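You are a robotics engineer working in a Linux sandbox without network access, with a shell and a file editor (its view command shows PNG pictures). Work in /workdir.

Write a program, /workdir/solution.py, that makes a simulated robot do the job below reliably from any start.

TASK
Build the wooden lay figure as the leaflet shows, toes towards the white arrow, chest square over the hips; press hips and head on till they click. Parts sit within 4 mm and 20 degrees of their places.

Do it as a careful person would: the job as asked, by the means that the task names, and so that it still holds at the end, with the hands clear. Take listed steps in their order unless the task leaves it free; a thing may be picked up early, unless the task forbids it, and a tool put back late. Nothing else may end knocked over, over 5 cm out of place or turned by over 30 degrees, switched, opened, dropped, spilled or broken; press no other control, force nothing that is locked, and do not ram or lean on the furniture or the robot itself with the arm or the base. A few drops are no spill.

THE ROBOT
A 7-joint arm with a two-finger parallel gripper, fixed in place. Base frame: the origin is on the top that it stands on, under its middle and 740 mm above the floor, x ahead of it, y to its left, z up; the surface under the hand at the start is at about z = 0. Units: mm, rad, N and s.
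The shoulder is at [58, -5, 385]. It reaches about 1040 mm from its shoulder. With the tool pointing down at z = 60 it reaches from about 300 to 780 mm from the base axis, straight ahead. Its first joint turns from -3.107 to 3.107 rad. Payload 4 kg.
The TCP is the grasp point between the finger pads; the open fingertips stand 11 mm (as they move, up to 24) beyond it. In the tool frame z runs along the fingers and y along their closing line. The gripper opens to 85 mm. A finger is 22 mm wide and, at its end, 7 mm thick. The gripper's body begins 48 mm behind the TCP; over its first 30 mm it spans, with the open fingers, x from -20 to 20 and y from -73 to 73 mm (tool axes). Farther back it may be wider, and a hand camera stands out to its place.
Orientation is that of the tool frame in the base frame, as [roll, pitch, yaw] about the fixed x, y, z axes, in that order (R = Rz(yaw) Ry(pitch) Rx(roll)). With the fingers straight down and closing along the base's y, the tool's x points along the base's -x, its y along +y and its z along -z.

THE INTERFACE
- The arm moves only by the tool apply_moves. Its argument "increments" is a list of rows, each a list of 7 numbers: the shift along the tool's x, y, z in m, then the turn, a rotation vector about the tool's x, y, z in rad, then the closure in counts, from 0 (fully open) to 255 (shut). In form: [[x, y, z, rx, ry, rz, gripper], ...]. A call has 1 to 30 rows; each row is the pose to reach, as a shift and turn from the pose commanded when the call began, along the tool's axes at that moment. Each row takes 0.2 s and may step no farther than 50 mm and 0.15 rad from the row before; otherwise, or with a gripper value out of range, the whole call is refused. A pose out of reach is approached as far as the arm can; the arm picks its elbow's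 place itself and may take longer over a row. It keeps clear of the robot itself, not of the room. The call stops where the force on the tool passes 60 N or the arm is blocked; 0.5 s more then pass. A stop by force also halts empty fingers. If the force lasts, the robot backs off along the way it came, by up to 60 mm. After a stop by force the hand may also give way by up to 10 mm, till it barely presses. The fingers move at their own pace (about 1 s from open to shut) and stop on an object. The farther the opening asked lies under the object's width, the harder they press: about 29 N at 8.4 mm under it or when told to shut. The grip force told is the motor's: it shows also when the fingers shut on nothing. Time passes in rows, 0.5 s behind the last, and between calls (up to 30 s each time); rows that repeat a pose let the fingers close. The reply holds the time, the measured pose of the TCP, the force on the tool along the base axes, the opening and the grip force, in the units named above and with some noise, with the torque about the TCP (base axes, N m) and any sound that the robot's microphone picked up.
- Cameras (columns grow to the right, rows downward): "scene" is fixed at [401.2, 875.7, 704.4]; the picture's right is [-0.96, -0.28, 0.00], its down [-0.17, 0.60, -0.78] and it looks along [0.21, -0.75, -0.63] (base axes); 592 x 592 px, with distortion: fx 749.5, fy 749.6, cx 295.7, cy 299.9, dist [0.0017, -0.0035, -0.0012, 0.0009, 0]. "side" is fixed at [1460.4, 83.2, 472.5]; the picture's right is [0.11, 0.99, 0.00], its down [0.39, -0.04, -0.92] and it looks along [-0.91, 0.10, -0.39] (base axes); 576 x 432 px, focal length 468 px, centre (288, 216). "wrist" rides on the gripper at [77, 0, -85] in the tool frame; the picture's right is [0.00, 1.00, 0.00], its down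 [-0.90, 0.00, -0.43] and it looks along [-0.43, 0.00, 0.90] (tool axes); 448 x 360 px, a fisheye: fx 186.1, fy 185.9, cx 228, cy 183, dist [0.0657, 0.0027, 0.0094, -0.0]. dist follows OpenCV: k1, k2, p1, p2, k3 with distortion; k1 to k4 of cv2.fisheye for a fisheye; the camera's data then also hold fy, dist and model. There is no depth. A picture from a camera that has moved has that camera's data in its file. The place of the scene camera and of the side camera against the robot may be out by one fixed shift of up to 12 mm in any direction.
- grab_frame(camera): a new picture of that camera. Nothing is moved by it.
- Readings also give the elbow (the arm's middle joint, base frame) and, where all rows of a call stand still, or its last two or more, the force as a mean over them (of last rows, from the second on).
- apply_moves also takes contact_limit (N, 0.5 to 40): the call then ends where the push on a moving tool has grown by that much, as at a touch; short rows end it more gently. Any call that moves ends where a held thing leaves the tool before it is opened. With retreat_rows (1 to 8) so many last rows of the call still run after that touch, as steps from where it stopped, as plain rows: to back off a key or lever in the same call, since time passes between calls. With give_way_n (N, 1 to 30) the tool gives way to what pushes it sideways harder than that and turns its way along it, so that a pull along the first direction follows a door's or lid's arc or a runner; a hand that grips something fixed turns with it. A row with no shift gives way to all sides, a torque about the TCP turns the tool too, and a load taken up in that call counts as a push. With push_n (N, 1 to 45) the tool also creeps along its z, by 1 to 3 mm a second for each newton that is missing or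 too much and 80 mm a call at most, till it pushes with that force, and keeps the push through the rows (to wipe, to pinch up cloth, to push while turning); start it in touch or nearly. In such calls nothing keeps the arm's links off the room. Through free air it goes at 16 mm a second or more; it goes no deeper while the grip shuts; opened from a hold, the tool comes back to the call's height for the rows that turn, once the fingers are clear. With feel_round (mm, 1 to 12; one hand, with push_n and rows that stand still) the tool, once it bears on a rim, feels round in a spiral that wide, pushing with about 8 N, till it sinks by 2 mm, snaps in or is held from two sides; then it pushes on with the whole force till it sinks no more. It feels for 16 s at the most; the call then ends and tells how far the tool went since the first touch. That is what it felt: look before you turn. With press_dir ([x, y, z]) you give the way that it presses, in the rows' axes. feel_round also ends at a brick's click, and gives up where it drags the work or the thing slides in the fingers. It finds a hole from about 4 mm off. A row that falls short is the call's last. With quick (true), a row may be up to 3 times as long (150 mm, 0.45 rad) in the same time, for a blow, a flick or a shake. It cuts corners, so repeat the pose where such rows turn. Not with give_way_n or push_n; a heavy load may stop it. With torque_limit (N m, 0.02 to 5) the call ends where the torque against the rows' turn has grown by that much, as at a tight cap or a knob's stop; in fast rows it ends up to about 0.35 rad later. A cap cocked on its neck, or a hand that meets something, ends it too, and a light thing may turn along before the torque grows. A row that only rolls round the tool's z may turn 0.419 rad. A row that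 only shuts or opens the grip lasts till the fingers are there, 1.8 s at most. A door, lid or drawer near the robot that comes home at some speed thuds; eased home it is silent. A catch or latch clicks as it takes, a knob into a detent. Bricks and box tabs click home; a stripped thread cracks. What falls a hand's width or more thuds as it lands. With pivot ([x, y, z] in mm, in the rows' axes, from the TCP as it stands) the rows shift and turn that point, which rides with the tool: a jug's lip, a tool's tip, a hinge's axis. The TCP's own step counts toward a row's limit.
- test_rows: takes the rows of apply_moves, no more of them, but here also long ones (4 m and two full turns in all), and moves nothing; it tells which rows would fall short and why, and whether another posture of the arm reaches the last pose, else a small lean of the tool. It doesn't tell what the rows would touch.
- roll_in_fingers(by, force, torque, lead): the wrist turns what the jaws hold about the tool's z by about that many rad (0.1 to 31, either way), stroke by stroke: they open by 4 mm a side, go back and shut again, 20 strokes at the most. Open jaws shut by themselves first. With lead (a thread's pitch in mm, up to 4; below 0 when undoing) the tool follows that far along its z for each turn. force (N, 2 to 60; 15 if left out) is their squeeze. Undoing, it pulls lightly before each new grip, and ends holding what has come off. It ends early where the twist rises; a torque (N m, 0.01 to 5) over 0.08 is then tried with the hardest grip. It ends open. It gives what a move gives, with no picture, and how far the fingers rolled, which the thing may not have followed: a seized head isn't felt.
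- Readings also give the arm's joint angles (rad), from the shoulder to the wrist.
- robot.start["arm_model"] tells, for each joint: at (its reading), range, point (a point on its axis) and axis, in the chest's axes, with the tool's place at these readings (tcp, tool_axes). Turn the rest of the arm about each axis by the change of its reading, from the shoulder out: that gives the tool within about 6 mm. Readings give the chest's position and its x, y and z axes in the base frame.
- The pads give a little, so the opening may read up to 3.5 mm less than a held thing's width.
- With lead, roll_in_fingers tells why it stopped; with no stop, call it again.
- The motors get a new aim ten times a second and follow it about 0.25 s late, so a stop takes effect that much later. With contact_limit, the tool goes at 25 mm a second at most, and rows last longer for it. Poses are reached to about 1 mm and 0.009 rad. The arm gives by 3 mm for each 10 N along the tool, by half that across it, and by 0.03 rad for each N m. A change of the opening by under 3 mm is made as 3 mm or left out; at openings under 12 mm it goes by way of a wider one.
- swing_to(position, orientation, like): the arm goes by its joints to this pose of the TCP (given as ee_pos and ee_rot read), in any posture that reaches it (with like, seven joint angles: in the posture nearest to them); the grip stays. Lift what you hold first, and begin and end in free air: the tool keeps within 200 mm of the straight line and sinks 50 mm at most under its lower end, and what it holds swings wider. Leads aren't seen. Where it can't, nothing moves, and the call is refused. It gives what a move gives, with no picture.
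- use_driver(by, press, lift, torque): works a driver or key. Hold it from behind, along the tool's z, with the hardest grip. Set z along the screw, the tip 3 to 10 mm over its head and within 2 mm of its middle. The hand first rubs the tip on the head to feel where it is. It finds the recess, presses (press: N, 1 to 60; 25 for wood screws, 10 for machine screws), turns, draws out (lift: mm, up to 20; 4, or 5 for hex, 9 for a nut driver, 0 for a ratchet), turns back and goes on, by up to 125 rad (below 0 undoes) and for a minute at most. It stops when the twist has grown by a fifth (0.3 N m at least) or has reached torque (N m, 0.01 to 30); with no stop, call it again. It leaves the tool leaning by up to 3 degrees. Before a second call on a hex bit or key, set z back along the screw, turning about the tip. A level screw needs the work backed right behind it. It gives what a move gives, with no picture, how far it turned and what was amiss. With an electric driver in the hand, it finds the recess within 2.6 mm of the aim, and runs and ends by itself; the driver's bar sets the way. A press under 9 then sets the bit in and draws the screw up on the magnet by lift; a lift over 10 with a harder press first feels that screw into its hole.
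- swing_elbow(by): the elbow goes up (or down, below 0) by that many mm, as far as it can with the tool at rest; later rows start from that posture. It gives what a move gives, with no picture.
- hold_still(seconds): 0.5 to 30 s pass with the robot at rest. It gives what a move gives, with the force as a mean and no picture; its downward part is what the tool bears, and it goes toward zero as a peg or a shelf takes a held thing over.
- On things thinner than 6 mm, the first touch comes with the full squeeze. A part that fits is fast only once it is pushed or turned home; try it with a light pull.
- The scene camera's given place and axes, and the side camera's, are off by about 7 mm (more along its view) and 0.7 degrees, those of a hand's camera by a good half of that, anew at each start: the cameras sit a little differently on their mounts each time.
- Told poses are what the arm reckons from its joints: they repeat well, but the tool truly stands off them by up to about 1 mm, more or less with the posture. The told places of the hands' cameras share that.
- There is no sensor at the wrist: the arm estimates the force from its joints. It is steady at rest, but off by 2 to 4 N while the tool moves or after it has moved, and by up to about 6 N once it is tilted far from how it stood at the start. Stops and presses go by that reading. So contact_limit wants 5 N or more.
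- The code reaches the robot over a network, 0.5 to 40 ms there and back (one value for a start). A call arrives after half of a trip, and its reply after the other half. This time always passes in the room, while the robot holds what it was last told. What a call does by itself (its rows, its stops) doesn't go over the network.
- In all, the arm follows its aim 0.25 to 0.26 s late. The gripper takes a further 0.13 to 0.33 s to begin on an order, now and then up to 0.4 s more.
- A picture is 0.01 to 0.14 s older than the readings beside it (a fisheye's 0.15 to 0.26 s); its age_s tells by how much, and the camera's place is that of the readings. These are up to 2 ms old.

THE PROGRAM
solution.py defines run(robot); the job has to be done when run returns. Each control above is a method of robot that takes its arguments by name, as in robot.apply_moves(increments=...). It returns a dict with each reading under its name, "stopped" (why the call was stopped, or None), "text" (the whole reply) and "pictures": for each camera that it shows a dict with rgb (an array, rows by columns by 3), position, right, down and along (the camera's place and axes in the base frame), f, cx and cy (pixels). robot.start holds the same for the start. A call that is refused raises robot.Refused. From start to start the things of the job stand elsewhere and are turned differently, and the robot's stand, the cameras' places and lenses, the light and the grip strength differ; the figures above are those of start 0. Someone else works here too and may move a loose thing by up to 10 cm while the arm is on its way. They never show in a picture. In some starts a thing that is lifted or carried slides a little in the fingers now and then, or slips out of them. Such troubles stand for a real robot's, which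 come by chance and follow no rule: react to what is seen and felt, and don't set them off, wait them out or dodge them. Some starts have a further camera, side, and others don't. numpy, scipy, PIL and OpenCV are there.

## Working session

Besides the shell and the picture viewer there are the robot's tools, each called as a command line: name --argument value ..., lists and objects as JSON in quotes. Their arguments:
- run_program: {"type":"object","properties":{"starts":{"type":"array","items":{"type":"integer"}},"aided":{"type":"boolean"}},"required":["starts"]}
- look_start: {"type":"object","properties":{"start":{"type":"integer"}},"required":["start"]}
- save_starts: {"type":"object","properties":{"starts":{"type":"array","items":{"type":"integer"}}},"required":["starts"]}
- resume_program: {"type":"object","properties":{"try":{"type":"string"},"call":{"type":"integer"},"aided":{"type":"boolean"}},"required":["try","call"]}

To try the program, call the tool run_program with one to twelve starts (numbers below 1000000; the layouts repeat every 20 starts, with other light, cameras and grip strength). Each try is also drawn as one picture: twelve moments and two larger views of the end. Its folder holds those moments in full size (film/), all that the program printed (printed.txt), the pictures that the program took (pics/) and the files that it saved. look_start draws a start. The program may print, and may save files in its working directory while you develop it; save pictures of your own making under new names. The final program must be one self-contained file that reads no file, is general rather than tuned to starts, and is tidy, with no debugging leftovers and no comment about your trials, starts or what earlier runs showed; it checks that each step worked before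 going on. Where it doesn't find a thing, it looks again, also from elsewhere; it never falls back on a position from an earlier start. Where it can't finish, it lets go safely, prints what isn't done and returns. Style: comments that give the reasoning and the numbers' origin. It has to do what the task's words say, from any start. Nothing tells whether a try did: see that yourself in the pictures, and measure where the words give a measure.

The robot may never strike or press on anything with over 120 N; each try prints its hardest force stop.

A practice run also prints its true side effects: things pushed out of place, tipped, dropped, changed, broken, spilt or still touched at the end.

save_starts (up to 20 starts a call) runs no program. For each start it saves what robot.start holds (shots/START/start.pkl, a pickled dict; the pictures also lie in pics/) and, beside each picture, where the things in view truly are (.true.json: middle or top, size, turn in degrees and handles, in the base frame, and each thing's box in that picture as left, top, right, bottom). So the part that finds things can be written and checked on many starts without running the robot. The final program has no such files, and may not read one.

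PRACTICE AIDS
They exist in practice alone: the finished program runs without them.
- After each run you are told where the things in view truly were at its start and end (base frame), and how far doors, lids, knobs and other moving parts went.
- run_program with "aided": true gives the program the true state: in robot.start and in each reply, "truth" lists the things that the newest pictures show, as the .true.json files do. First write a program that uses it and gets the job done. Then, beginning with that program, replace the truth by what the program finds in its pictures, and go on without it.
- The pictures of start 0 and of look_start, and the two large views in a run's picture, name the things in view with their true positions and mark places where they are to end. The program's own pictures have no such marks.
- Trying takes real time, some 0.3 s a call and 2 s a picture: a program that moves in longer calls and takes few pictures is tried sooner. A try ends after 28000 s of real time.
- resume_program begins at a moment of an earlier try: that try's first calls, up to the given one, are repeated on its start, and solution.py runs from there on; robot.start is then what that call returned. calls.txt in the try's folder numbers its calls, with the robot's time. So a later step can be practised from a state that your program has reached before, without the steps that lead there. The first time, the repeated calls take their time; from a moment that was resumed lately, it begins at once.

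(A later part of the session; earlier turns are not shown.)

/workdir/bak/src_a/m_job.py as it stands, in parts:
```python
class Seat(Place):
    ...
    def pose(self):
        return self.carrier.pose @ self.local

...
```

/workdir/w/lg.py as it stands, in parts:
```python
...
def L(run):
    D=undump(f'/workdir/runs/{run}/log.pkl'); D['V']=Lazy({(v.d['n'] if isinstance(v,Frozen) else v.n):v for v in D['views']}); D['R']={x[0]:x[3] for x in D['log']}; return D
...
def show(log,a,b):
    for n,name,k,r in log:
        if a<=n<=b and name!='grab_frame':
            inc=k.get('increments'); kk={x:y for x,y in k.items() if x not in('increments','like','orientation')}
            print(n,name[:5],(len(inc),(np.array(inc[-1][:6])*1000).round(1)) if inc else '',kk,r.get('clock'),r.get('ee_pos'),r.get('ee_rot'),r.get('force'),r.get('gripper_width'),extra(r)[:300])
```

```bash
cd /workdir; cat src/g_drive.py
```

```text
# --------------------------------------------------------------------------
# Moving
# --------------------------------------------------------------------------

def closure_for(width):
    """The closure in counts that gives this opening: 0 is 85 mm, 255 is shut."""
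    return int(np.clip(round((85.1 - width) / 0.332), 0, 255))


class Driver:
    """Moves the arm clear of what the room holds, works the fingers and takes pictures."""

    CLEAR = 10.0  # mm kept round the hand and its load on the way between places

    def __init__(self, robot):
        self.robot, self.reading = robot, robot.start
        self.kin = Kinematics(robot.start)
        self.room = Room(self.kin)
        self.mountings = {camera: Mounting() for camera in ("wrist", "scene")}
        self.closure, self.clicked, self.random = 0, False, np.random.default_rng(0)
        self.load = None  # the held part, with its pose in the tool frame
        self.view = None  # the wrist camera's last picture
        self.aim, self.drift = self.told, np.eye(4)

    @property
    def joints(self):
        return np.array(self.reading["joint angles"], float)

    @property
    def width(self):
        return float(self.reading["gripper_width"])

    @property
    def told(self):
        return frame(Rotation.from_euler("xyz", self.reading["ee_rot"]).as_matrix(), self.reading["ee_pos"])

    @property
    def tool(self):
        """The tool's pose. The camera's told place is the finer reading, so the last picture trims it."""
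        return self.told @ self.drift

    def clearance(self, poses, points, enough=20.0, too_close=-np.inf):
        """Least distance (up to enough) of the hand and its load at these poses from the points and the table."""
        solids = [(poses, hand_boxes(self.width))]
        if self.load:
            solids.append((poses @ self.load.pose, self.load.shape.boxes))
        for solid in solids:
            enough = min(enough, self.room.floor_gap(*solid))
            if enough > too_close:
                enough = self.room.gap(*solid, points, enough, too_close)
        return enough

    def call(self, control, **arguments):
        """Work one of the robot's controls; keep the readings, and whether a click was heard."""
        self.reading = control(**arguments)
        self.clicked |= bool(re.search(r"^heard:.*(click|snap)", self.reading["text"], re.MULTILINE))

    def rest(self):
        self.call(self.robot.hold_still, seconds=0.5)

    def look(self, camera="wrist"):
        """A picture, after a rest that is longer than a picture's age."""
        self.rest()
        picture = self.robot.grab_frame(camera=camera)["pictures"][camera]
        if camera != "wrist":
            return View(picture, self.mountings[camera])
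        self.view = View(picture, self.mountings[camera], self.width)
        self.drift = inv(self.told) @ self.view.tool
        if self.load:
            self.view.carried = [Body(self.load.kind, self.view.tool @ self.load.pose)]
        return self.view

    def grip(self, width):
        self.closure = closure_for(width)
        self.move(np.zeros((1, 6)))

    def move(self, rows, **options):
        """Run rows of (shift in mm, turn); tells whether something stopped them."""
        increments = [[*map(float, row[:3] / 1000), *map(float, row[3:]), self.closure] for row in rows]
        self.call(self.robot.apply_moves, increments=increments, **options)
        stopped = self.reading["stopped"] is not None
        self.aim = self.aim @ frame(turn(rows[-1][3:])[:3, :3], rows[-1][:3])
        # Rows count from the commanded pose, which the arm follows in steps of 1 mm and 0.009 rad.
        # Keeping track of it saves adding that error twice; after a stop it is no longer known.
        miss = inv(self.aim) @ self.told
        if stopped or "push_n" in options or np.linalg.norm(miss[:3, 3]) > 2.5 or np.linalg.norm(rotvec(miss)) > 0.025:
            self.aim = self.told
        return stopped

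    def glide(self, goal, step=30.0, **options):
        """A straight move with rows of at most step mm; tells whether something stopped it."""
        way = inv(self.aim @ self.drift) @ goal
        way = np.concatenate([way[:3, 3], rotvec(way)])
        # A row may turn by 0.15 rad at most, and a call may have 30 rows.
        count = int(np.clip(np.ceil(max(np.linalg.norm(way[:3]) / step, np.linalg.norm(way[3:]) / 0.12)), 1, 30))
        return self.move(np.outer(np.arange(1, count + 1) / count, way), **options)

    def nudge(self, offset, **options):
        """A straight move by this offset (base axes) from where the tool is aimed."""
        return self.glide(shift(offset) @ self.aim @ self.drift, **options)

    def push_down(self, most, far=6.5):
        """Press with a growing force till a click is heard, the force is most or the tool sank far; then ease off.

        The arm gives twice as much along the tool as across it, so a leaning tool has to aim
        that much more along itself, or it would shove the loose stand aside.
        """
        start, idle = self.told, self.reading["force"][2]
        way = np.append(unit(-start[2, :3] * [1, 1, 2]), np.zeros(3))
        sent = sunk = 0.0
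        while not self.clicked and self.reading["force"][2] - idle < most and sunk < far and sent < 16:
            self.move([way])
            sent, sunk = sent + 1, (inv(start) @ self.told)[:3, 3] @ way[:3]
            note("  push", sent, sunk, self.reading["force"][2] - idle, self.clicked)
        self.move([-(sent - sunk + 0.3) * way])
        self.aim = self.told

    def get_clear(self):
        """Rise gently till the hand is clear of everything, as a route needs it to be."""
        for _ in range(6):
            if self.clearance(self.tool, self.room.points()) > 3 or self.nudge(20 * Z, contact_limit=10):
                return

    def can_glide(self, ways, points, margin):
        """Whether the straight moves (from, to) are clear, and the arm can follow the first."""
        poses = np.array([between(*way, share) for way in ways for share in (0.2, 0.4, 0.7, 1)])
        if self.clearance(poses, points, margin + 1, margin) <= margin:
            return False
        postures = self.track(self.joints, poses[[1, 3]])
        return postures is not None and self.room.arm_gap(postures, points) > 8

    def track(self, q, poses):
        """The postures that follow the poses from q on, or None where the arm can't."""
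        postures = []
        for goal in poses:
            found, arrived = self.kin.solve(goal, q)
            if not arrived[0] or np.abs(found[0] - q).max() > 1.0:
                return None
            q = found[0]
            postures.append(q)
        return np.array(postures)

    def free(self, a, b, points, margin):
        """Whether the swing from posture a to b is clear."""
        ends = self.kin.forward([a, (a + b) / 2, b])[0]
        way = np.linalg.norm(np.diff(ends[:, :3, 3], axis=0), axis=1).sum()
        q = np.linspace(a, b, int(max(way / 12, np.abs(a - b).max() / 0.08)) + 2)
        return (self.room.arm_gap(q, points) > margin
                and self.clearance(self.kin.forward(q)[0], points, margin + 1, margin) > margin)

    def route(self, goal):
        """Postures to swing through to reach the posture goal: straight, or over what is in the way."""
        points, ends = self.room.points(), np.array([self.joints, goal])
        poses = self.kin.forward(ends)[0]
        # An end that is itself close to something sets the margin for the leg that touches it.
        margins = [min(self.CLEAR, 0.7 * self.clearance(T, points)) for T in poses]
        if margins[1] < 1.0:
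            return None
        if min(margins) > 0.6 * self.CLEAR and self.free(*ends, points, min(margins)):
            return [goal]
        for height in sorted({*(poses[:, 2, 3].max() + 40, poses[:, 2, 3].min() + 60), 200, 290, 380, 470}):
            legs = [self.climb(q, T, height, points, margin) for q, T, margin in zip(ends, poses, margins)]
            if all(legs) and self.free(legs[0][-1], legs[1][-1], points, min(self.CLEAR, 1.4 * max(margins))):
                return legs[0][1:] + legs[1][::-1]
        return None

    def climb(self, q, T, height, points, margin):
        """A clear way from posture q up to a TCP height: straight up, slanting, or first out from under something."""
        rise = height - T[2, 3]
        if rise < 5:
            return [q]
        inward = -unit(T[:3, 3] * [1, 1, 0])
        ways = [[way / way[2] * rise] for way in (Z, Z + 0.6 * inward, Z - 0.5 * T[:3, 2], Z - 0.6 * inward)]
        asides = [far * heading(k * np.pi / 4) for far in (30, 70) for k in range(8)]
        ways += [[aside, aside + rise * Z] for aside in asides]
        for way in ways:
            leg = [q]
            for a, b in zip([0 * Z] + way, way):
                end = self.track(leg[-1], [shift(a + (b - a) * s) @ T for s in (0.33, 0.67, 1)])
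                if end is None or not self.free(leg[-1], end[-1], points, margin):
                    break
                leg.append(end[-1])
            else:
                return leg
        return None

    def swing(self, route):
        """Swing through the postures, in steps that keep well within a swing's limits (200 mm aside, 50 down)."""
        for goal in route:
            begin = self.joints
            if np.abs(goal - begin).max() < 0.004:
                continue
            for count in range(int(np.ceil(np.abs(goal - begin).max() / 1.3)), 30):
                q = np.linspace(begin, goal, 2 * count + 1)
                spots = self.kin.forward(q)[0][:, :3, 3]
                bow = spots[1::2] - (spots[:-1:2] + spots[2::2]) / 2
                if np.linalg.norm(bow, axis=1).max() < 100 and bow[:, 2].min() > -30:
                    break
            for posture in q[2::2]:
                self.swing_to(posture)

    def swing_to(self, posture):
        """One swing; where the robot refuses it, the same way in halves."""
        T = self.kin.forward(posture)[0][0]
        try:
            self.call(self.robot.swing_to, position=T[:3, 3].tolist(), orientation=roll_pitch_yaw(T),
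                      like=posture.tolist())
        except self.robot.Refused as refusal:
            if np.abs(posture - self.joints).max() < 0.15:
                self.kin.refused.append(posture)
                raise Trouble(f"the robot refused a swing ({refusal})") from None
            self.swing_to((self.joints + posture) / 2)
            self.swing_to(posture)
        self.aim = T
        if self.reading["stopped"] or np.linalg.norm(self.tool[:3, 3] - T[:3, 3]) > 10:
            self.aim = self.told
            raise Trouble(f"a swing ended early ({self.reading['stopped']})")

    def effort(self, q):
        """What speaks against postures: the way there, and their strain."""
        return 0.3 * np.abs(q - self.joints) @ [1.5, 1.5, 0.7, 1, 0.6, 0.8, 0.4] + self.kin.strain(q)

    def go_to_any(self, choices, tries=12):
        """Swing to the best of the (cost, tool pose) choices that is clear and in reach; tells if one was."""
        self.get_clear()
        points, found = self.room.points(), []
        for cost, T in sorted(choices, key=lambda choice: choice[0]):
            if len(found) >= tries or (found and cost > min(found)[0]):
                break
            if self.clearance(T, points, 20, self.CLEAR) > 1.5 * self.CLEAR:
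                q = self.kin.postures(T)
                if len(q):
                    efforts = self.effort(q)
                    found.append((cost + efforts.min(), q[efforts.argmin()].tolist()))
        for _, q in sorted(found):
            route = self.route(np.array(q))
            if route:
                self.swing(route)
                return True
        return False
```

```bash
cd /workdir; export OMP_NUM_THREADS=1 OPENBLAS_NUM_THREADS=1; grep -n "note(" src/m_job.py | head -30; head -24 runs/020_start106/notes.txt | cut -c1-250; head -24 runs/020_start103/notes.txt | cut -c1-250; cd w; python - <<'E'
from lg import *
D=L('020_start106')
show(D['log'],374,381); show(D['log'],396,403); show(D['log'],418,437)
job=D['job']; print(job.room.board.pose.round(4)); m=job.driver.mountings['wrist']; print(vars(m))
E
```

```text
61:        self.room.note(part)
72:        note("LOST", part.kind)
83:            if probe.seen > 20 and match < 0.75: note("  roll", part.kind, len(near), match, probe.seen)
89:        self.room.note(*self.figure.bodies)
95:        self.room.note(*self.figure.bodies)
103:            note("found", part.kind, part.match, part.middle, part.pose[2, :3])
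138:        note("REVIEW", len(views))
159:        self.room.note(*self.figure.bodies)
223:            note("TROUBLE", trouble, "" if isinstance(trouble, Trouble) else traceback.format_exc())
359:        note("PLAN", plan.part.kind, type(plan.put.place).__name__, desc(plan))
389:            note("take", part.kind, len(views), part.match, *gap6(before, part.pose))
390:            self.room.note(part)
409:        note(" at", driver.reading["stopped"], *gap6(tool, driver.tool))
415:        note(" width", driver.width, pick.width, driver.reading["gripper_force"], *gap6(tool, driver.tool))
455:        note(" hold", match, seen.seen, apply(now, mouth(seen.kind)) - apply(self.in_hand, mouth(seen.kind)),
477:        note("PUT", part.kind, type(put.place).__name__, put.cost)
501:        note(" parked", driver.reading["stopped"], *gap6(pose @ inv(self.in_hand), driver.tool))
550:            note(" probe", np.array([x, y, twist]), driver.reading["stopped"] is not None, driver.tool[:3, 3] - tool[:3, 3] - Z * seat.depth, driver.reading["force"])
582:            note(" pressed", driver.clicked, driver.tool[:3, 3] - tool[:3, 3], driver.reading["force"])
590:            note(" down", driver.reading["stopped"], driver.tool[:3, 3] - tool[:3, 3], driver.reading["force"], extra(driver.reading))
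599:        note(" seated", seat.kind, len(views), best.match, best.seen)
615:        note("MEND", seat.kind, seat.high, np.degrees(seat.turned), seat.clicked)
619:        note("PLAN", desc(plan))
14 settle [0.99 0.9 ]
32 settle [0.98 0.9 ]
64 settle [0.96 0.9 ]
64 found chest 0.98 [616.94 289.86  34.26] [-0.   -0.01  1.  ]
64 found hips 0.99 [345.87   1.03  16.27] [-0.02 -0.97 -0.25]
64 found shin 0.96 [605.3   28.45  40.55] [ 0.01 -0.    1.  ]
64 found shin 0.93 [614.07 411.74  39.79] [ 0.01 -0.    1.  ]
64 found thigh 1.0 [378.49 119.23  37.4 ] [ 0. -0.  1.]
64 found thigh 0.92 [632.73 358.9   28.41] [-0.  0.  1.]
64 found head 1.0 [533.34 479.68  21.89] [0.   0.97 0.26]
64 found arm 0.97 [382.36 469.37  15.32] [0.11 0.99 0.02]
64 found arm 0.94 [656.96 460.38   6.51] [ 0.05 -1.    0.01]
64 found ball 0.94 [573.18 -45.69  17.59] [-0.05  0.02  1.  ]
64 PLAN shin Seat c0.3(0.2 0.1) L29,29 d0 o30-18
79 take shin 3 0.99 [ 0.14  0.03 -0.06] [-0.22 -0.44  1.17]
81  at None [-0.27 -0.73  0.17] [-0.07  0.01 -0.07]
83  width 18.1 18.2 26.2 [-0.27 -0.73  0.07] [-0.07  0.01 -0.07]
86  hold 0.98 40.0 [ 0.16 -0.28  0.51] [1.64 0.47 0.58] 18.1
96  hold 0.93 41.0 [ 0.15  0.33 -0.04] [-0.35  0.02 -0.03] 18.1
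96  follow 3 0.96 261.0 [ 0.33 -0.42  0.77] [-0.   -0.01  0.18]
99  hold 0.98 41.0 [-0.01 -0.24  0.02] [0.1  0.01 0.28] 18.1
99  follow 4 0.95 340.0 [ 0.06 -0.02  0.17] [ 0.  -0.   0.1]
101  probe [-0.2  0.   0. ] False [ 0.3   0.3  -8.29] [1.4, -0.9, -1.2]
102  down None [-0.2   0.5   0.21] [1.6, -1.1, -3.1] 
11 settle [0.92 0.88]
30 settle [0.91 0.88]
62 settle [0.9  0.88]
62 found chest 0.96 [584.52 328.65  33.92] [-0.  0.  1.]
62 found hips 0.95 [626.23  97.54  16.65] [ 0.49 -0.87 -0.1 ]
62 found shin 0.94 [408.61 122.55  40.54] [ 0. -0.  1.]
62 found shin 0.93 [332.34 265.44  32.14] [0. 0. 1.]
62 found thigh 0.97 [366.81 100.37  37.9 ] [-0.01 -0.01  1.  ]
62 found thigh 0.94 [354.72 382.21  37.49] [-0.01  0.    1.  ]
62 found head 0.96 [507.25 609.28  22.88] [0.   0.96 0.3 ]
62 found arm 0.95 [382.5  624.11  14.91] [0.01 1.   0.01]
62 found arm 0.94 [511.02 537.72  16.65] [0.01 1.   0.02]
62 found ball 0.99 [488.5  123.11  16.99] [-0.02 -0.02  1.  ]
62 PLAN shin Seat c0.4(0.1 0.3) L29,29 d0 o30-18
77 take shin 3 0.94 [ 0.63 -0.41  0.55] [-0.14 -0.06 -0.64]
79  at None [-0.46 -0.12 -0.04] [0.11 0.18 0.16]
81  width 18.0 18.2 17.3 [-0.46 -0.02  0.16] [0.11 0.18 0.16]
84  hold 0.94 83.0 [ 0.46 -0.05 -0.06] [-0.1   0.47 -0.09] 18.0
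94  hold 0.86 93.0 [-0.12  0.18 -0.35] [0.11 0.14 0.06] 18.0
94  follow 3 0.88 355.0 [-0.48 -0.49  0.58] [ 0.01  0.02 -0.32]
97  hold 0.84 84.0 [-0.01 -0.05 -0.03] [-0.14  0.03  0.17] 18.0
97  follow 4 0.87 482.0 [0.04 0.01 0.14] [ 0.    0.01 -0.16]
99  probe [-0.2  0.   0. ] False [ 0.08 -0.41 -7.76] [1.1, 0.6, 1.2]
100  down None [0.19 0.5  0.24] [0.8, 0.2, 2.3] 
374 hold_  {'seconds': 0.5} 516.9 [575.5, -46.4, 81.8] [-3.13, 0.028, 0.264] [0.4, -1.6, 0.5] 38.0 
376 apply (1, array([ 4.3,  0.1, -4.3,  0.9, -1.7,  0.9])) {} 518.0 [580.3, -45.5, 86.3] [-3.13, 0.028, 0.265] [0.1, -3.2, 0.0] 38.0 
377 apply (2, array([ 0., -0., 45., -0.,  0.,  0.])) {'contact_limit': 8} 520.3 [578.2, -44.9, 40.5] [-3.13, 0.03, 0.264] [0.0, -0.3, 0.2] 38.0 
378 apply (1, array([0., 0., 0., 0., 0., 0.])) {} 522.0 [581.3, -45.5, 48.8] [-3.13, 0.028, 0.264] [-0.9, -0.8, 12.5] 14.5 
379 hold_  {'seconds': 0.5} 523.0 [581.3, -45.5, 48.8] [-3.13, 0.028, 0.264] [-0.9, -0.8, 12.5] 14.5 
380 apply (1, array([0., 0., 0., 0., 0., 0.])) {} 524.8 [581.2, -45.6, 48.3] [-3.13, 0.028, 0.264] [0.2, -0.9, 0.2] 38.4 
381 apply (2, array([ -2.6,  -0.8, -37. ,   1.4,  -3.3,  -1.6])) {} 525.8 [576.2, -45.2, 78.4] [-3.128, 0.037, 0.264] [0.7, -2.0, 1.0] 38.4 
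396 hold_  {'seconds': 0.5} 548.5 [576.0, -46.1, 80.4] [3.119, -0.028, -2.613] [1.1, -0.9, 0.5] 38.4 
398 apply (1, array([-0.3, -0.2, -6.4,  6.2, -3.8,  2. ])) {} 549.6 [576.5, -46.3, 87.3] [3.128, -0.028, -2.613] [1.1, -0.2, -0.1] 38.4 
399 apply (2, array([ 0. ,  0.1, 45. , -0. , -0. , -0. ])) {'contact_limit': 8} 551.9 [575.5, -45.7, 42.3] [3.128, -0.028, -2.613] [0.9, -2.2, -0.2] 38.4 
400 apply (1, array([0., 0., 0., 0., 0., 0.])) {} 553.8 [578.2, -45.5, 49.3] [3.135, -0.019, -2.611] [-1.2, 0.8, 10.7] 12.8 
401 hold_  {'seconds': 0.5} 554.9 [577.9, -45.5, 48.3] [3.133, -0.019, -2.611] [-0.2, 1.0, 9.5] 18.5 
402 apply (1, array([0., 0., 0., 0., 0., 0.])) {} 556.8 [578.2, -45.4, 49.2] [3.133, -0.019, -2.611] [0.8, 0.8, -0.6] 38.9 
403 apply (2, array([  2.6,  -0.1, -37.5,  -6.4,   4.9,   3.3])) {} 557.8 [574.9, -47.3, 79.7] [3.126, -0.03, -2.62] [2.1, -1.3, -0.7] 38.9 
418 hold_  {'seconds': 0.5} 579.9 [577.9, -46.2, 81.2] [-3.14, 0.023, 0.265] [2.2, -0.9, -0.3] 38.9 
420 apply (1, array([ 3.8, -0.8, -5. ,  7.8,  3.6,  1. ])) {} 581.0 [582.1, -44.4, 86.3] [-3.128, 0.019, 0.265] [0.6, -1.1, -0.6] 38.9 
421 apply (2, array([-0.,  0., 45.,  0., -0., -0.])) {'contact_limit': 8} 583.5 [580.9, -44.4, 40.8] [-3.128, 0.019, 0.265] [2.7, -1.7, 3.0] 38.9 
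422 apply (1, array([0., 0., 0., 0., 0., 0.])) {} 586.0 [581.0, -43.9, 41.2] [-3.129, 0.016, 0.267] [0.0, -0.8, 0.3] 25.6 stopped in row 1: the held thing left the tool; the commanded pose is now the measured one
423 hold_  {'seconds': 0.5} 587.0 [580.9, -44.0, 41.2] [-3.129, 0.016, 0.267] [-0.1, -1.0, 0.2] 25.6 
424 apply (4, array([ -0.6,  -0.4, -40. ,  -0. ,  -0. ,  -0. ])) {'contact_limit': 15} 589.2 [581.1, -44.2, 81.2] [-3.129, 0.016, 0.267] [1.0, 1.2, -0.3] 25.6 
425 hold_  {'seconds': 0.5} 590.2 [581.2, -44.2, 81.4] [-3.129, 0.016, 0.267] [1.0, 1.3, -0.3] 25.6 
427 swing  {'position': [465.83623412324556, 270.49704361534265, 312.0844981217435]} 594.4 [466.1, 270.1, 311.8] [-3.138, 0.0, 2.079] [0.8, -0.7, -2.0] 25.6 
428 apply (3, array([-30.,  55.,   0.,  -0.,  -0.,   0.])) {} 595.6 [528.5, 271.3, 311.8] [3.14, -0.005, 2.079] [-0.3, -1.0, 1.9] 14.7 heard: thud | stopped in row 3: the held thing left the tool; the commanded pose is now the measured one
429 hold_  {'seconds': 0.5} 596.6 [528.4, 270.9, 312.0] [3.138, -0.004, 2.079] [-0.6, -1.4, 2.3] 17.6 
431 apply (5, array([  58.9, -109.5,    0.1,   -1.3,   -2. ,   -2.9])) {} 598.3 [403.5, 269.0, 311.9] [3.136, -0.002, 2.081] [0.7, -1.4, -0.1] 17.6 
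432 hold_  {'seconds': 0.5} 599.3 [404.0, 268.9, 311.8] [3.138, -0.003, 2.079] [0.7, -1.3, -0.5] 17.6 
434 apply (3, array([-30.2,  54.8,   0. ,  -0.3,  -1. ,   0.3])) {} 600.5 [466.7, 269.7, 311.9] [-3.142, -0.003, 2.079] [-0.4, -1.5, -0.5] 17.6 
435 hold_  {'seconds': 0.5} 601.5 [466.8, 269.9, 312.0] [3.138, -0.004, 2.079] [-0.6, -1.7, -0.3] 17.6 
437 swing  {'position': [428.9796096044581, 307.61191871550864, 289.9988041744711]} 603.9 [428.8, 307.1, 289.8] [3.135, 0.48, 2.34] [1.3, -2.2, -0.9] 17.6 
[[  0.    -1.    -0.   484.47]
 [  1.     0.     0.   269.25]
 [ -0.    -0.     1.    -0.15]
 [  0.     0.     0.     1.  ]]
{'error': array([[  1.  ,   0.  ,  -0.  ,  -2.22],
       [ -0.  ,   1.  ,   0.  ,   4.4 ],
       [  0.  ,  -0.  ,   1.  , -15.87],
       [  0.  ,   0.  ,   0.  ,   1.  ]])}
```

```bash
cd /workdir; cat src/k_survey.py src/f_room.py
```

```text
# --------------------------------------------------------------------------
# Looking the table over
# --------------------------------------------------------------------------

def camera_poses(eye, target, rolls=12, dips=(0.0, 0.25, 0.5)):
    """Tool poses that put the wrist camera at eye and show target, clear of the fingers.

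    A dip shows the target that far above the picture's middle. Gives (dip, pose) pairs.
    """
    straight = axes(X if abs(unit(target - eye)[0]) < 0.9 else Y, target - eye, eye)
    return [(dip, straight @ turn(Z * roll) @ turn(-X * dip) @ inv(MOUNT))
            for roll in np.arange(rolls) * 2 * np.pi / rolls for dip in dips]


class Survey:
    """Looks the table over: the board, the stand, what is in the way, and the camera's own mounting."""

    def __init__(self, driver):
        self.driver, self.room = driver, driver.room
        self.views = []  # the wrist camera's pictures of the first look
        self.scene = self.board = self.stand = self.leaflet = None
        self.holder, self.pins = Body("holder", np.eye(4)), Body("pins", np.eye(4))

    def views_from(self, spots):
        """Pictures for (eye, target) pairs, each from as near to its eye as the arm gets.

        A pair may have a third entry: the direction in which the camera should stand off the hand.
        """
        views = []
        for eye, target, *side in spots:
            for nearer in (0, 50, 110):
                moved = eye + nearer * (0.3 * Z - unit(eye * [1, 1, 0]))
                choices = [(0.5 * abs(dip - 0.3) + 0.3 * angle(T[:3, 2], -Z)
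                            + sum(1.5 * angle(T[:3, 0], way) for way in side), T)
                           for dip, T in camera_poses(moved, target)]
                if self.driver.go_to_any(choices):
                    views.append(self.driver.look())
                    break
        return views

    def find_board(self):
        """Find the board and the stand from high up: first roughly, then from right above."""
        driver, room, wrist = self.driver, self.room, self.driver.mountings["wrist"]
        # Till the leaflet is found, nothing below its height of 265 mm counts as free.
        room.clouds["unseen"] = grid(span(150, 1000, 15), span(-900, 900, 15), [268])
        driver.glide(shift(Z * max(0, 335 - driver.tool[2, 3])) @ driver.tool)
        again, self.views, wrist.error = bool(self.views), [driver.look()], np.eye(4)
        if again:
            ways = map(heading, np.array([-0.6, 0, 0.6]) + driver.random.uniform(-0.3, 0.3))
            self.views += self.views_from((450 * way + 480 * Z, 560 * way) for way in ways)
        self.scene = driver.look("scene")
        board = find_board([self.scene, *self.views])
        self.views += self.views_from(apply(board.pose, [[x, 0, 430], [x / 2, 0, 0]]) for x in (-130, 130))
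        board = find_board([self.scene, *self.views])
        fit([board], self.views, reaches=(8, 6, 4, 3), hold=standing, mounting=wrist)
        orient_board(self.views, board)
        self.board, self.stand = board, find_stand(self.views[-2:], board)
        self.settle((4, 3, 2))
        room.board, room.stand = self.board, self.stand
        self.find_leaflet()
        # Till the parts and the cloth are found, nothing below their height counts as free.
        room.clouds["unseen"] = apply(board.pose, grid(span(-650, 650, 15), span(-250, 350, 15), [115]))
        self.note_fixtures()

    def settle(self, reaches):
        """Fit stand, board and the wrist camera's mounting to all pictures. A wrong place matches under 40%."""
        wrist = self.driver.mountings["wrist"]
        matches = fit([self.stand, self.board], self.views, (), reaches, hold=standing, mounting=wrist)
        note("settle", matches)
        if matches.min() < 0.6:
            raise Trouble("the board and the stand were not made out")

    def find_leaflet(self):
        """Where the leaflet is not made out for sure, all the strip behind the board is kept out of."""
        self.leaflet = find_leaflet([self.scene, *self.views], self.board)
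        self.room.clouds["strip"] = apply(self.board.pose, box_points([-400, 150, 0], [400, 380, 265], 12))
        if fit([self.leaflet], self.views, reaches=(8, 6, 4, 2), hold=standing)[0] > 0.4:
            del self.room.clouds["strip"]

    def note_fixtures(self):
        self.holder.pose = self.pins.pose = self.board.pose
        self.room.note(self.holder, self.pins, self.stand, self.leaflet)
        rim = box_points([*-BOARD_HALF, BOARD_TOP], [*BOARD_HALF, BOARD_TOP], 3)
        self.room.clouds["rim"] = apply(self.board.pose, rim[np.isclose(np.abs(rim[:, :2]), BOARD_HALF).any(1)])

    def calibrate(self):
        """See the stand from four sides, the hand rolled and tilted differently each time."""
        middle = apply(self.stand.pose, 60 * Z)
        sides = [self.stand.pose[:3, :3] @ heading(np.pi / 4 + k * np.pi / 2) for k in range(4)]
        self.views += self.views_from((middle + 120 * side + 180 * Z, middle, side) for side in sides)
        self.settle((6, 4, 3, 2, 2))
        # Only the arrow tells the stand's front from its back, and it shows best in these pictures.
        turned = [Body("stand", self.stand.pose @ turn(Z * yaw)) for yaw in (0, np.pi)]
        self.stand.pose = turned[fit(turned, self.views, reaches=(2,), hold=standing).argmax()].pose

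    def around(self, spot):
        """Pictures of a spot and 150 mm round it, from four sides."""
        return self.views_from((spot * [1, 1, 0] + 90 * heading(k * np.pi / 2) + 250 * Z, spot) for k in range(4))

    def circle(self, stand, top):
        """Pictures of a figure of this height: from four sides above its top, and from two before its feet."""
        spots = [(k * np.pi / 2 + np.pi / 4, top + 50, top - 70) for k in range(4)]
        spots += [(yaw - np.pi / 2, 170, 60) for yaw in (-0.7, 0.7) if top > 180]
        return self.views_from(apply(stand, [160 * heading(yaw) + Z * eye, Z * target]) for yaw, eye, target in spots)

    def overview(self, length=350, back=105, front=-125):
        """Pictures from 285 mm up, in two rows along the board, by default to 30 mm past its ends."""
        spots = [(x, y) for y, way in ((back, -1), (front, 1)) for x in way * span(-length, length, 175)]
        return self.views_from(apply(self.board.pose, [[x, y, 285], [0.85 * x, 0.6 * y, 0]]) for x, y in spots)

    def first_look(self):
        """Find all that stands on the table but the parts; gives the pictures in which to look for those."""
        self.find_board()
        far = len(self.views)
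        self.calibrate()
        self.views += self.overview()
        self.settle((3, 2, 2))
        if "strip" in self.room.clouds:
            self.find_leaflet()
        self.note_fixtures()
        self.room.clouds["cloth"] = find_cloth(self.views[far:], self.board)
        del self.room.clouds["unseen"]
        return self.views[far:]


# --------------------------------------------------------------------------
# Keeping clear of things
# --------------------------------------------------------------------------

CUBE = grid([0, 1], [0, 1], [0, 1])


class Room:
    """What stands on the table, as clouds of points, and how far the robot is from it."""

    def __init__(self, kinematics):
        self.kin = kinematics
        # The robot's own mounting plate and mast.
        self.clouds = {"robot": np.vstack([box_points([-105, -175, 0], [115, 210, 105], 20),
                                           box_points([-95, 135, 105], [-45, 185, 900], 25)])}
        self.board = self.stand = None

    def ground(self, points, rim=0.0):
        """Height of the table, the board or the stand's disc under the points; rim widens the board."""
        points = np.asarray(points, float)
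        if self.board is None:
            return np.full(points.shape[:-1], BOARD_TOP)
        local = apply(inv(self.board.pose), points)[..., :2]
        height = np.where((np.abs(local) < BOARD_HALF + rim).all(-1), BOARD_TOP, 0.0)
        on_disc = np.linalg.norm(points[..., :2] - self.stand.pose[:2, 3], axis=-1) < DISC_RADIUS
        return np.where(on_disc, DISC_TOP, height)

    def points(self, skip=()):
        return np.vstack([cloud for name, cloud in self.clouds.items() if name not in skip])

    def note(self, *bodies):
        for body in bodies:
            self.clouds[body] = body.cloud()

    @staticmethod
    def around(points, spots):
        """The points that a hand working at one of the spots could meet; far ones are thinned out."""
        distance = cKDTree(spots).query(points)[0]
        return np.vstack([points[distance < 70], thin(points[(distance >= 70) & (distance < 290)], 5.0)])

    @staticmethod
    def gap(poses, boxes, points, enough=20.0, too_close=-np.inf):
        """Least distance (up to enough) of boxes that ride with the poses from the points."""
        least = enough
        low, high = boxes[:, 0].min(0) - enough, boxes[:, 1].max(0) + enough
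        for T in np.reshape(poses, (-1, 4, 4)):
            local = (points - T[:3, 3]) @ T[:3, :3]
            local = local[((local > low) & (local < high)).all(1)]
            if len(local):
                least = min(least, box_gap(local, boxes).min())
            if least < too_close:
                break
        return least

    def floor_gaps(self, poses, boxes):
        """For each pose, the least height of the boxes' corners over the board or the table."""
        corners = (boxes[:, None, 0] + CUBE * (boxes[:, None, 1] - boxes[:, None, 0])).reshape(-1, 3)
        poses = np.reshape(poses, (-1, 4, 4))
        corners = corners @ poses[:, :3, :3].transpose(0, 2, 1) + poses[:, None, :3, 3]
        return (corners[..., 2] - self.ground(corners, 1.0)).min(1)

    def floor_gap(self, poses, boxes):
        return self.floor_gaps(poses, boxes).min()

    def arm_gap(self, q, points):
        """Least distance of the links from the points and the table; they are 100 mm thick, and 82 at the hand."""
        T, joints, _ = self.kin.forward(q)
        chain = np.concatenate([joints[:, [1, 3, 5]], (T[:, :3, 3] - 175 * T[:, :3, 2])[:, None]], 1)
        steps = [(i, s) for i in range(3) for s in np.linspace(0, 1, 8)]
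        spots = np.array([chain[:, i] + s * (chain[:, i + 1] - chain[:, i]) for i, s in steps])
        gaps = spots[..., 2] - BOARD_TOP
        tall = points[points[:, 2] > spots[..., 2].min() - 100]
        if len(tall):
            gaps = np.minimum(gaps, cKDTree(tall).query(spots)[0])
        return (gaps.min(1) - [50 - 9 * s * (i == 2) for i, s in steps]).min()
```

```bash
cd /workdir; cat src/e_view.py; cat w/dev_hook.py
```

```text
# --------------------------------------------------------------------------
# Pictures, and fitting shapes to them
# --------------------------------------------------------------------------

# The wrist camera's told place in the tool frame.
MOUNT = axes([-0.9026, 0, -0.4304], [-0.4304, 0, 0.9026], [76.85, 0, -84.66])


class Mounting:
    """How a camera truly sits against its told place; all its pictures share this."""

    def __init__(self):
        self.error = np.eye(4)


class View:
    """One picture. For the wrist camera, width is the hand's opening, since the hand shows in it."""

    def __init__(self, picture, mounting, width=None):
        self.rgb, self.mounting, self.width = np.ascontiguousarray(picture["rgb"]), mounting, width
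        told = np.column_stack([picture[name] for name in ("right", "down", "along")])
        self.told = frame(Rotation.from_matrix(told).as_matrix(), picture["position"])
        self.tool = self.told @ inv(MOUNT)
        self.focal = np.array([picture["f"], picture.get("fy", picture["f"])], float)
        self.centre = np.array([picture["cx"], picture["cy"]], float)
        self.fisheye = picture.get("model") == "fisheye"
        self.lens = np.array(picture.get("dist", np.zeros(5)), float)
        self.field = None
        self.carried = []  # the part in the hand, where it was for this picture
        lab = cv2.cvtColor(self.rgb.astype(np.float32) / 255, cv2.COLOR_RGB2Lab)
        # Shading changes lightness more than colour, so colour counts double.
        self.lab = cv2.GaussianBlur(lab, (0, 0), 0.6) * np.float32([1, 2, 2])

    @property
    def pose(self):
        return self.told @ self.mounting.error

    @property
    def eye(self):
        return self.pose[:3, 3]

    def moved(self, tool):
        """The wrist camera as it would look with the tool at another pose; the picture stays the old one."""
        other = copy.copy(self)
        other.tool, other.told = tool, tool @ MOUNT
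        return other

    def pixels(self, local):
        """Where points given in the camera's frame show in the picture."""
        k, flat = self.lens, np.linalg.norm(local[..., :2], axis=-1, keepdims=True) + 1e-9
        if self.fisheye:
            t = np.arctan2(flat, local[..., 2:])
            xy = local[..., :2] / flat * t * (1 + t ** 2 * (k[0] + t ** 2 * (k[1] + t ** 2 * (k[2] + t ** 2 * k[3]))))
        else:
            xy = local[..., :2] / np.maximum(local[..., 2:], 1e-3)
            r2 = np.minimum(np.sum(xy ** 2, -1, keepdims=True), 1)
            xy = xy * (1 + r2 * (k[0] + r2 * k[1]) + 2 * (xy @ k[[3, 2]])[..., None]) + r2 * k[[3, 2]]
        return xy * self.focal + self.centre

    def project(self, points):
        return self.pixels(apply(inv(self.pose), points))

    def shows(self, points, border=3):
        """Whether the points lie in the picture and are not behind the hand."""
        uv = self.project(points)
        seen = ((uv > border) & (uv < np.array(self.rgb.shape[1::-1]) - 1 - border)).all(-1)
        if self.fisheye:
            seen &= np.linalg.norm(uv - self.centre, axis=-1) < 0.48 * self.rgb.shape[1] - border
        if self.width is not None:
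            seen[seen] = ~behind_hand(apply(inv(self.tool), self.eye), apply(inv(self.tool), points[seen]), self.width)
        return seen

    def open_field(self):
        """A mask of the pixels that show the room, not the lens's rim or the hand."""
        if self.field is None:
            self.field = np.ones(self.rgb.shape[:2], np.uint8)
            if self.fisheye:
                self.field[:] = 0
                cv2.circle(self.field, tuple(map(int, self.centre)), int(0.48 * self.rgb.shape[1]), 1, -1)
            if self.width is not None:
                for low, high in sight_boxes(self.width):
                    uv = self.project(apply(self.tool, box_points(low - 4, high + 4, 15)))
                    cv2.fillConvexPoly(self.field, cv2.convexHull(uv.astype(np.int32)), 0)
            self.field = self.field > 0
        return self.field

    def sample(self, image, uv):
        """The image's values at a two-dimensional array of pixel places."""
        uv = uv.astype(np.float32)
        return cv2.remap(image, uv[..., 0], uv[..., 1], cv2.INTER_LINEAR, borderMode=cv2.BORDER_REPLICATE)

    def find_edges(self, uv, normals, reach):
        """For each line through uv along its normal: how far off the best edge lies (px), and its strength."""
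        offsets = np.arange(-reach - 1, reach + 1.1, 0.5)
        lines = uv[:, None] + offsets[:, None] * normals[:, None]
        aside = 0.7 * normals[:, None, ::-1] * [1, -1]
        colour = (self.sample(self.lab, lines + aside) + self.sample(self.lab, lines - aside)) / 2
        slope, offsets = np.linalg.norm(colour[:, 2:] - colour[:, :-2], axis=2), offsets[1:-1]
        peak = (slope[:, 1:-1] >= slope[:, :-2]) & (slope[:, 1:-1] > slope[:, 2:])
        worth = peak * np.sqrt(slope[:, 1:-1]) * np.exp(-(offsets[1:-1] / reach) ** 2)
        rows, best = np.arange(len(uv)), worth.argmax(1) + 1
        before, top, after = (slope[rows, best + i] for i in (-1, 0, 1))
        fine = np.clip(0.5 * (before - after) / np.minimum(before - 2 * top + after, -1e-6), -1, 1)
        return offsets[best] + 0.5 * fine, top * (worth.max(1) > 0)

    def find_hole(self, uv, radius, reach):
        """The middle of the dark spot of about this radius (px) within reach of uv, or None."""
        half = int(reach + 3 * radius + 3)
        middle = np.round(uv)
        around = grid(*[np.arange(-half, half + 1)] * 2)[:, ::-1].reshape(2 * half + 1, -1, 2)
        red = self.sample(self.rgb[..., 0], middle + around).astype(np.float32)
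        size = 2 * int(1.5 * radius + 1.5) + 1
        filled = cv2.morphologyEx(red, cv2.MORPH_CLOSE, cv2.getStructuringElement(cv2.MORPH_ELLIPSE, (size, size)))
        dark = (filled - red) / (filled + 10)
        score = cv2.GaussianBlur(dark, (0, 0), radius / 2) * (np.linalg.norm(around, axis=2) < reach + 1)
        best = np.unravel_index(score.argmax(), score.shape)
        if score[best] < 0.28:
            return None
        weight = np.maximum(dark - 0.3 * dark[best], 0) * (np.linalg.norm(around - around[best], axis=2) < radius + 2.5)
        return middle + np.tensordot(weight, around, 2) / weight.sum()


def behind_hand(eye, points, width):
    """Whether the fingers or the palm lie between eye and the points (all in the tool frame)."""
    boxes = sight_boxes(width) + [[-1.0], [1.0]]
    rays = points - eye
    rays = np.where(np.abs(rays) < 1e-6, 1e-6, rays)
    ends = (boxes - eye)[None] / rays[:, None, None]
    enter, leave = ends.min(2).max(2), ends.max(2).min(2)
    return ((enter < leave) & (enter < 1) & (leave > 0)).any(1)


class Body:
    """A shape at a pose."""

    def __init__(self, kind, pose):
        self.kind, self.shape, self.pose = kind, SHAPES[kind], pose
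        self.seen = 0  # how many points of its outline the last fit's pictures showed
        self.match = 0.0  # the share of those that had an edge, where that is kept

    @property
    def middle(self):
        return apply(self.pose, self.shape.middle)

    def cloud(self):
        return apply(self.pose, self.shape.points)

    def overlaps(self, other):
        """Whether a good part of this body lies in or on the other, as no two real things can."""
        if np.linalg.norm(self.middle - other.middle) > self.shape.radius + other.shape.radius:
            return False
        points = apply(inv(other.pose) @ self.pose, self.shape.points[::5])
        return np.mean(other.shape.inside(points) | (other.shape.tree.query(points)[0] < 2)) > 0.3

    def hides(self, eye, points, colours=""):
        back = inv(self.pose)
        return self.shape.hides(apply(back, eye), apply(back, points), colours)

    def outline(self, view, others=()):
        """The visible outline in a picture, a point to every 2 px: points, outward normals, and each point's colour."""
        points, normals, colours = self.shape.outline(apply(inv(self.pose), view.eye), 2 / view.focal[0])
        points, normals = apply(self.pose, points), normals @ self.pose[:3, :3].T
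        seen = view.shows(points)
        for other in [*others, *view.carried]:
            if other is not self:
                seen[seen] = ~other.hides(view.eye, points[seen] + normals[seen], colours[seen])
        return points[seen], normals[seen], colours[seen]

    def measure(self, view, others, reach):
        """Compare the body with a picture.

        Gives rows of (point, direction in the picture, miss along it in px, weight, px by which it
        shifts if the body swells by 1 mm), and how much of the outline has an edge within a pixel.
        """
        points, normals, colours = self.outline(view, others)
        if len(points) < 8:
            return np.zeros((0, 8)), (0, 0)
        uv = view.project(points)
        swell = (view.project(points + 0.1 * normals) - uv) / 0.1
        across = unit(swell)
        miss, strength = view.find_edges(uv, across, reach)
        # Neighbouring points err alike (shading, a slightly wrong shape), so each counts for little.
        weight = np.clip((strength - 1.5) / 6, 0, 1) * np.where(colours == "steel", 0.6, 1.0)
        rows = [np.column_stack([points, across, miss, weight, np.linalg.norm(swell, axis=1)])]
        wood = colours != "steel"
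        tally = np.sum((np.abs(miss) < 1) * np.clip((strength - 1) / 3, 0, 1) * wood), wood.sum()
        for mouth, outward in self.shape.holes:
            mouth, outward = apply(self.pose, [mouth]), self.pose[:3, :3] @ outward
            radius = BORE * view.focal[0] / np.linalg.norm(view.eye - mouth)
            rim = mouth + outward + 4 * np.vstack([self.pose[:3, :2].T, -self.pose[:3, :2].T])
            if (radius < 1.4 or angle(outward, view.eye - mouth[0]) > 1.05 or not view.shows(rim).all()
                    or any(other.hides(view.eye, rim).any() for other in [self, *others, *view.carried])):
                continue
            spot = view.find_hole(view.project(mouth[0]), radius, reach)
            if spot is not None:
                # A hole's middle is free of the shading that shifts edges, so it counts like 30 of them.
                off = spot - view.project(mouth[0])
                rows.append(np.column_stack([mouth[[0, 0]], np.eye(2), off, [30, 30], [0, 0]]))
        return np.vstack(rows), tally


class Group:
    """Bodies that are fitted as one rigid thing."""

    def __init__(self, bodies):
        self.bodies, self.shape = bodies, bodies[0].shape

    @property
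    def pose(self):
        return self.bodies[0].pose

    @pose.setter
    def pose(self, pose):
        move = pose @ inv(self.pose)
        for body in self.bodies:
            body.pose = move @ body.pose

    @property
    def middle(self):
        return self.bodies[0].middle

    def measure(self, view, others, reach):
        rows, tallies = zip(*[body.measure(view, others, reach) for body in self.bodies])
        return np.vstack(rows), np.sum(tallies, 0)


def pixel_slopes(view, rows):
    """How the measured direction of each row changes as its point moves (px per mm, base axes)."""
    uv = view.project(rows[:, :3])
    return np.column_stack([np.sum((view.project(rows[:, :3] + 0.05 * e) - uv) * rows[:, 3:5], 1) / 0.05
                            for e in np.eye(3)])


def fit(bodies, views, others=(), reaches=(6, 4, 3, 2, 2), doubt=(10, 0.3), hold=None, mounting=None):
    """Move the bodies till their outlines and holes agree with the pictures.

    doubt (mm, rad) is how far off the present poses may be. hold(body) may give further rows
    (slopes against the body's shift and turn, and the miss), such as that it rests on the table.
    With a mounting, that camera's error is fitted too. Gives each body's share of matched outline.
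    """
    first = [body.pose for body in bodies]
    size = 7 * len(bodies) + 6
    for reach in reaches:
        slopes, misses, weights, tallies = [np.zeros((0, size))], [[]], [[]], np.zeros((len(bodies), 2))
        for i, body in enumerate(bodies):
            for view in views:
                rows, tally = body.measure(view, others, reach)
                tallies[i] += tally
                g = pixel_slopes(view, rows)
                J = np.zeros((len(rows), size))
                J[:, 7 * i:7 * i + 7] = np.hstack([g, np.cross(rows[:, :3] - body.middle, g), rows[:, 7:]])
                if view.mounting is mounting:
                    R = view.pose[:3, :3]
                    J[:, -6:] = -np.hstack([g @ R, np.cross(rows[:, :3] - view.eye, g) @ R])
                slopes.append(J), misses.append(rows[:, 5]), weights.append(rows[:, 6])
        J, miss, weight = map(np.concatenate, (slopes, misses, weights))
        A, b = np.zeros((size, size)), np.zeros(size)
        for i, body in enumerate(bodies):
            own = slice(7 * i, 7 * i + 6)
            back = np.concatenate([apply(first[i], body.shape.middle) - body.middle, rotvec(first[i] @ inv(body.pose))])
            rows = np.column_stack([np.eye(6), back]) / np.repeat(doubt, 3)[:, None]
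            if hold:
                rows = np.vstack([rows, hold(body)])
            A[own, own], b[own] = rows[:, :6].T @ rows[:, :6], rows[:, :6].T @ rows[:, 6]
            # Blur and shading make outlines look 0.3 mm too wide or narrow, which must not pass for distance.
            A[own.stop, own.stop] = 0.3 ** -2
        A[-6:, -6:] = np.diag(np.repeat([5.0, 0.01], 3) ** -2)
        step = np.zeros(size)
        for scale in np.geomspace(reach, max(0.5, reach / 5), 6):
            w = weight / (1 + ((miss - J @ step) / scale) ** 2) ** 2
            step = np.linalg.solve(A + J.T @ (J * w[:, None]), b + J.T @ (miss * w))
        for body, move in zip(bodies, step[:-6].reshape(-1, 7)):
            body.pose = shift(move[:3]) @ turn(move[3:6], body.middle) @ body.pose
        if mounting:
            mounting.error = mounting.error @ shift(step[-6:-3]) @ turn(step[-3:])
    for body, tally in zip(bodies, tallies):
        body.seen = tally[1]
    return tallies[:, 0] / np.maximum(tallies[:, 1], 1)



import pickle, time, traceback, io, os
np.set_printoptions(suppress=True, precision=2, linewidth=200)
NOTES=[]
def note(*a):
    NOTES.append(' '.join(str(np.round(x,2)) if isinstance(x,(float,np.ndarray,np.floating)) else str(x) for x in a))
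    with open('notes.txt','a') as f: f.write('%d %s\n'%(Rec.me.n if Rec.me else 0,NOTES[-1]))
def gap6(a,b):
    return b[:3,3]-a[:3,3], np.degrees(rotvec(b@inv(a)))
def extra(r):
    std=('clock','ee_','force','mean force','ft_t','gripper_','joint','elbow','chest')
    return ' | '.join(l for l in r['text'].split('\n') if not l.startswith(std))
class Rec:
    me=None
    def __init__(s,robot,n=0): s.r=robot; s.start=robot.start; s.Refused=robot.Refused; s.n=n; s.log=[]; s.t=0; Rec.me=s
    def __getattr__(s,name):
        f=getattr(s.r,name)
        def g(**k):
            s.n+=1; t=time.time()
            r=f(**k); s.t+=time.time()-t
            s.log.append((s.n,name,k,{a:b for a,b in r.items() if a not in('pictures',)}))
            return r
        return g
class Pk(pickle.Pickler):
    def persistent_id(s,o):
        if isinstance(o,type) and globals().get(o.__name__) is o and o.__module__==View.__module__: return ('c',o.__name__)
        if isinstance(o,Shape): return ('s',[k for k,v in SHAPES.items() if v is o][0])
        if isinstance(o,Rec): return ('r',0)
class Un(pickle.Unpickler):
    def persistent_load(s,p): return globals()[p[1]] if p[0]=='c' else SHAPES[p[1]] if p[0]=='s' else Rec.me
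def _get(s):
    d=dict(s.__dict__); d.update(field=None,lab=None); d['rgb']=cv2.imencode('.png',s.rgb)[1]; return d
def _set(s,d):
    s.__dict__.update(d); s.rgb=cv2.imdecode(d['rgb'],1)
    s.lab=cv2.GaussianBlur(cv2.cvtColor(s.rgb.astype(np.float32)/255,cv2.COLOR_RGB2Lab),(0,0),0.6)*np.float32([1,2,2])
View.__getstate__,View.__setstate__=_get,_set
def dump(o,f):
    with open(f,'wb') as h: Pk(h,4).dump(o)
def undump(f): return Un(open(f,'rb')).load()
ALLVIEWS=[]
def _cp(s):
    o=View.__new__(View); o.__dict__.update(s.__dict__); return o
View.__copy__=_cp
class Frozen:
    def __init__(s,d): s.d=d
    def thaw(s):
        o=View.__new__(View); _set(o,s.d); return o
_look=Driver.look
def look(s,camera='wrist'):
    v=_look(s,camera); v.n=Rec.me.n; ALLVIEWS.append(Frozen(_get(v))); return v
Driver.look=look
def blockers(d,t,w,skip=()):
    o=[(getattr(k,'kind',k),round(float(d.room.gap(t,swept(w),c)),1)) for k,c in d.room.clouds.items() if k not in skip]
    return ' '.join('%s:%s'%x for x in o if x[1]<6)+' floor:%.1f'%d.room.floor_gap(t,swept(w))
def desc(p):
    if not p: return 'NONE'
    g=p.put.place.poses[p.put.index]
    return 'c%.1f(%.1f %.1f) L%d,%d d%d o%.0f-%.0f'%(p.cost,p.pick.cost,p.put.cost,np.degrees(angle((p.part.pose@p.pick.reach)[:3,2],-Z)),np.degrees(angle((g@p.pick.grasp)[:3,2],-Z)),p.put.drop,p.pick.opening,p.pick.width)+("" if np.allclose(p.pick.reach,p.pick.grasp) else "skew%d"%np.degrees(np.linalg.norm(rotvec(inv(p.pick.reach)@p.pick.grasp))))
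```

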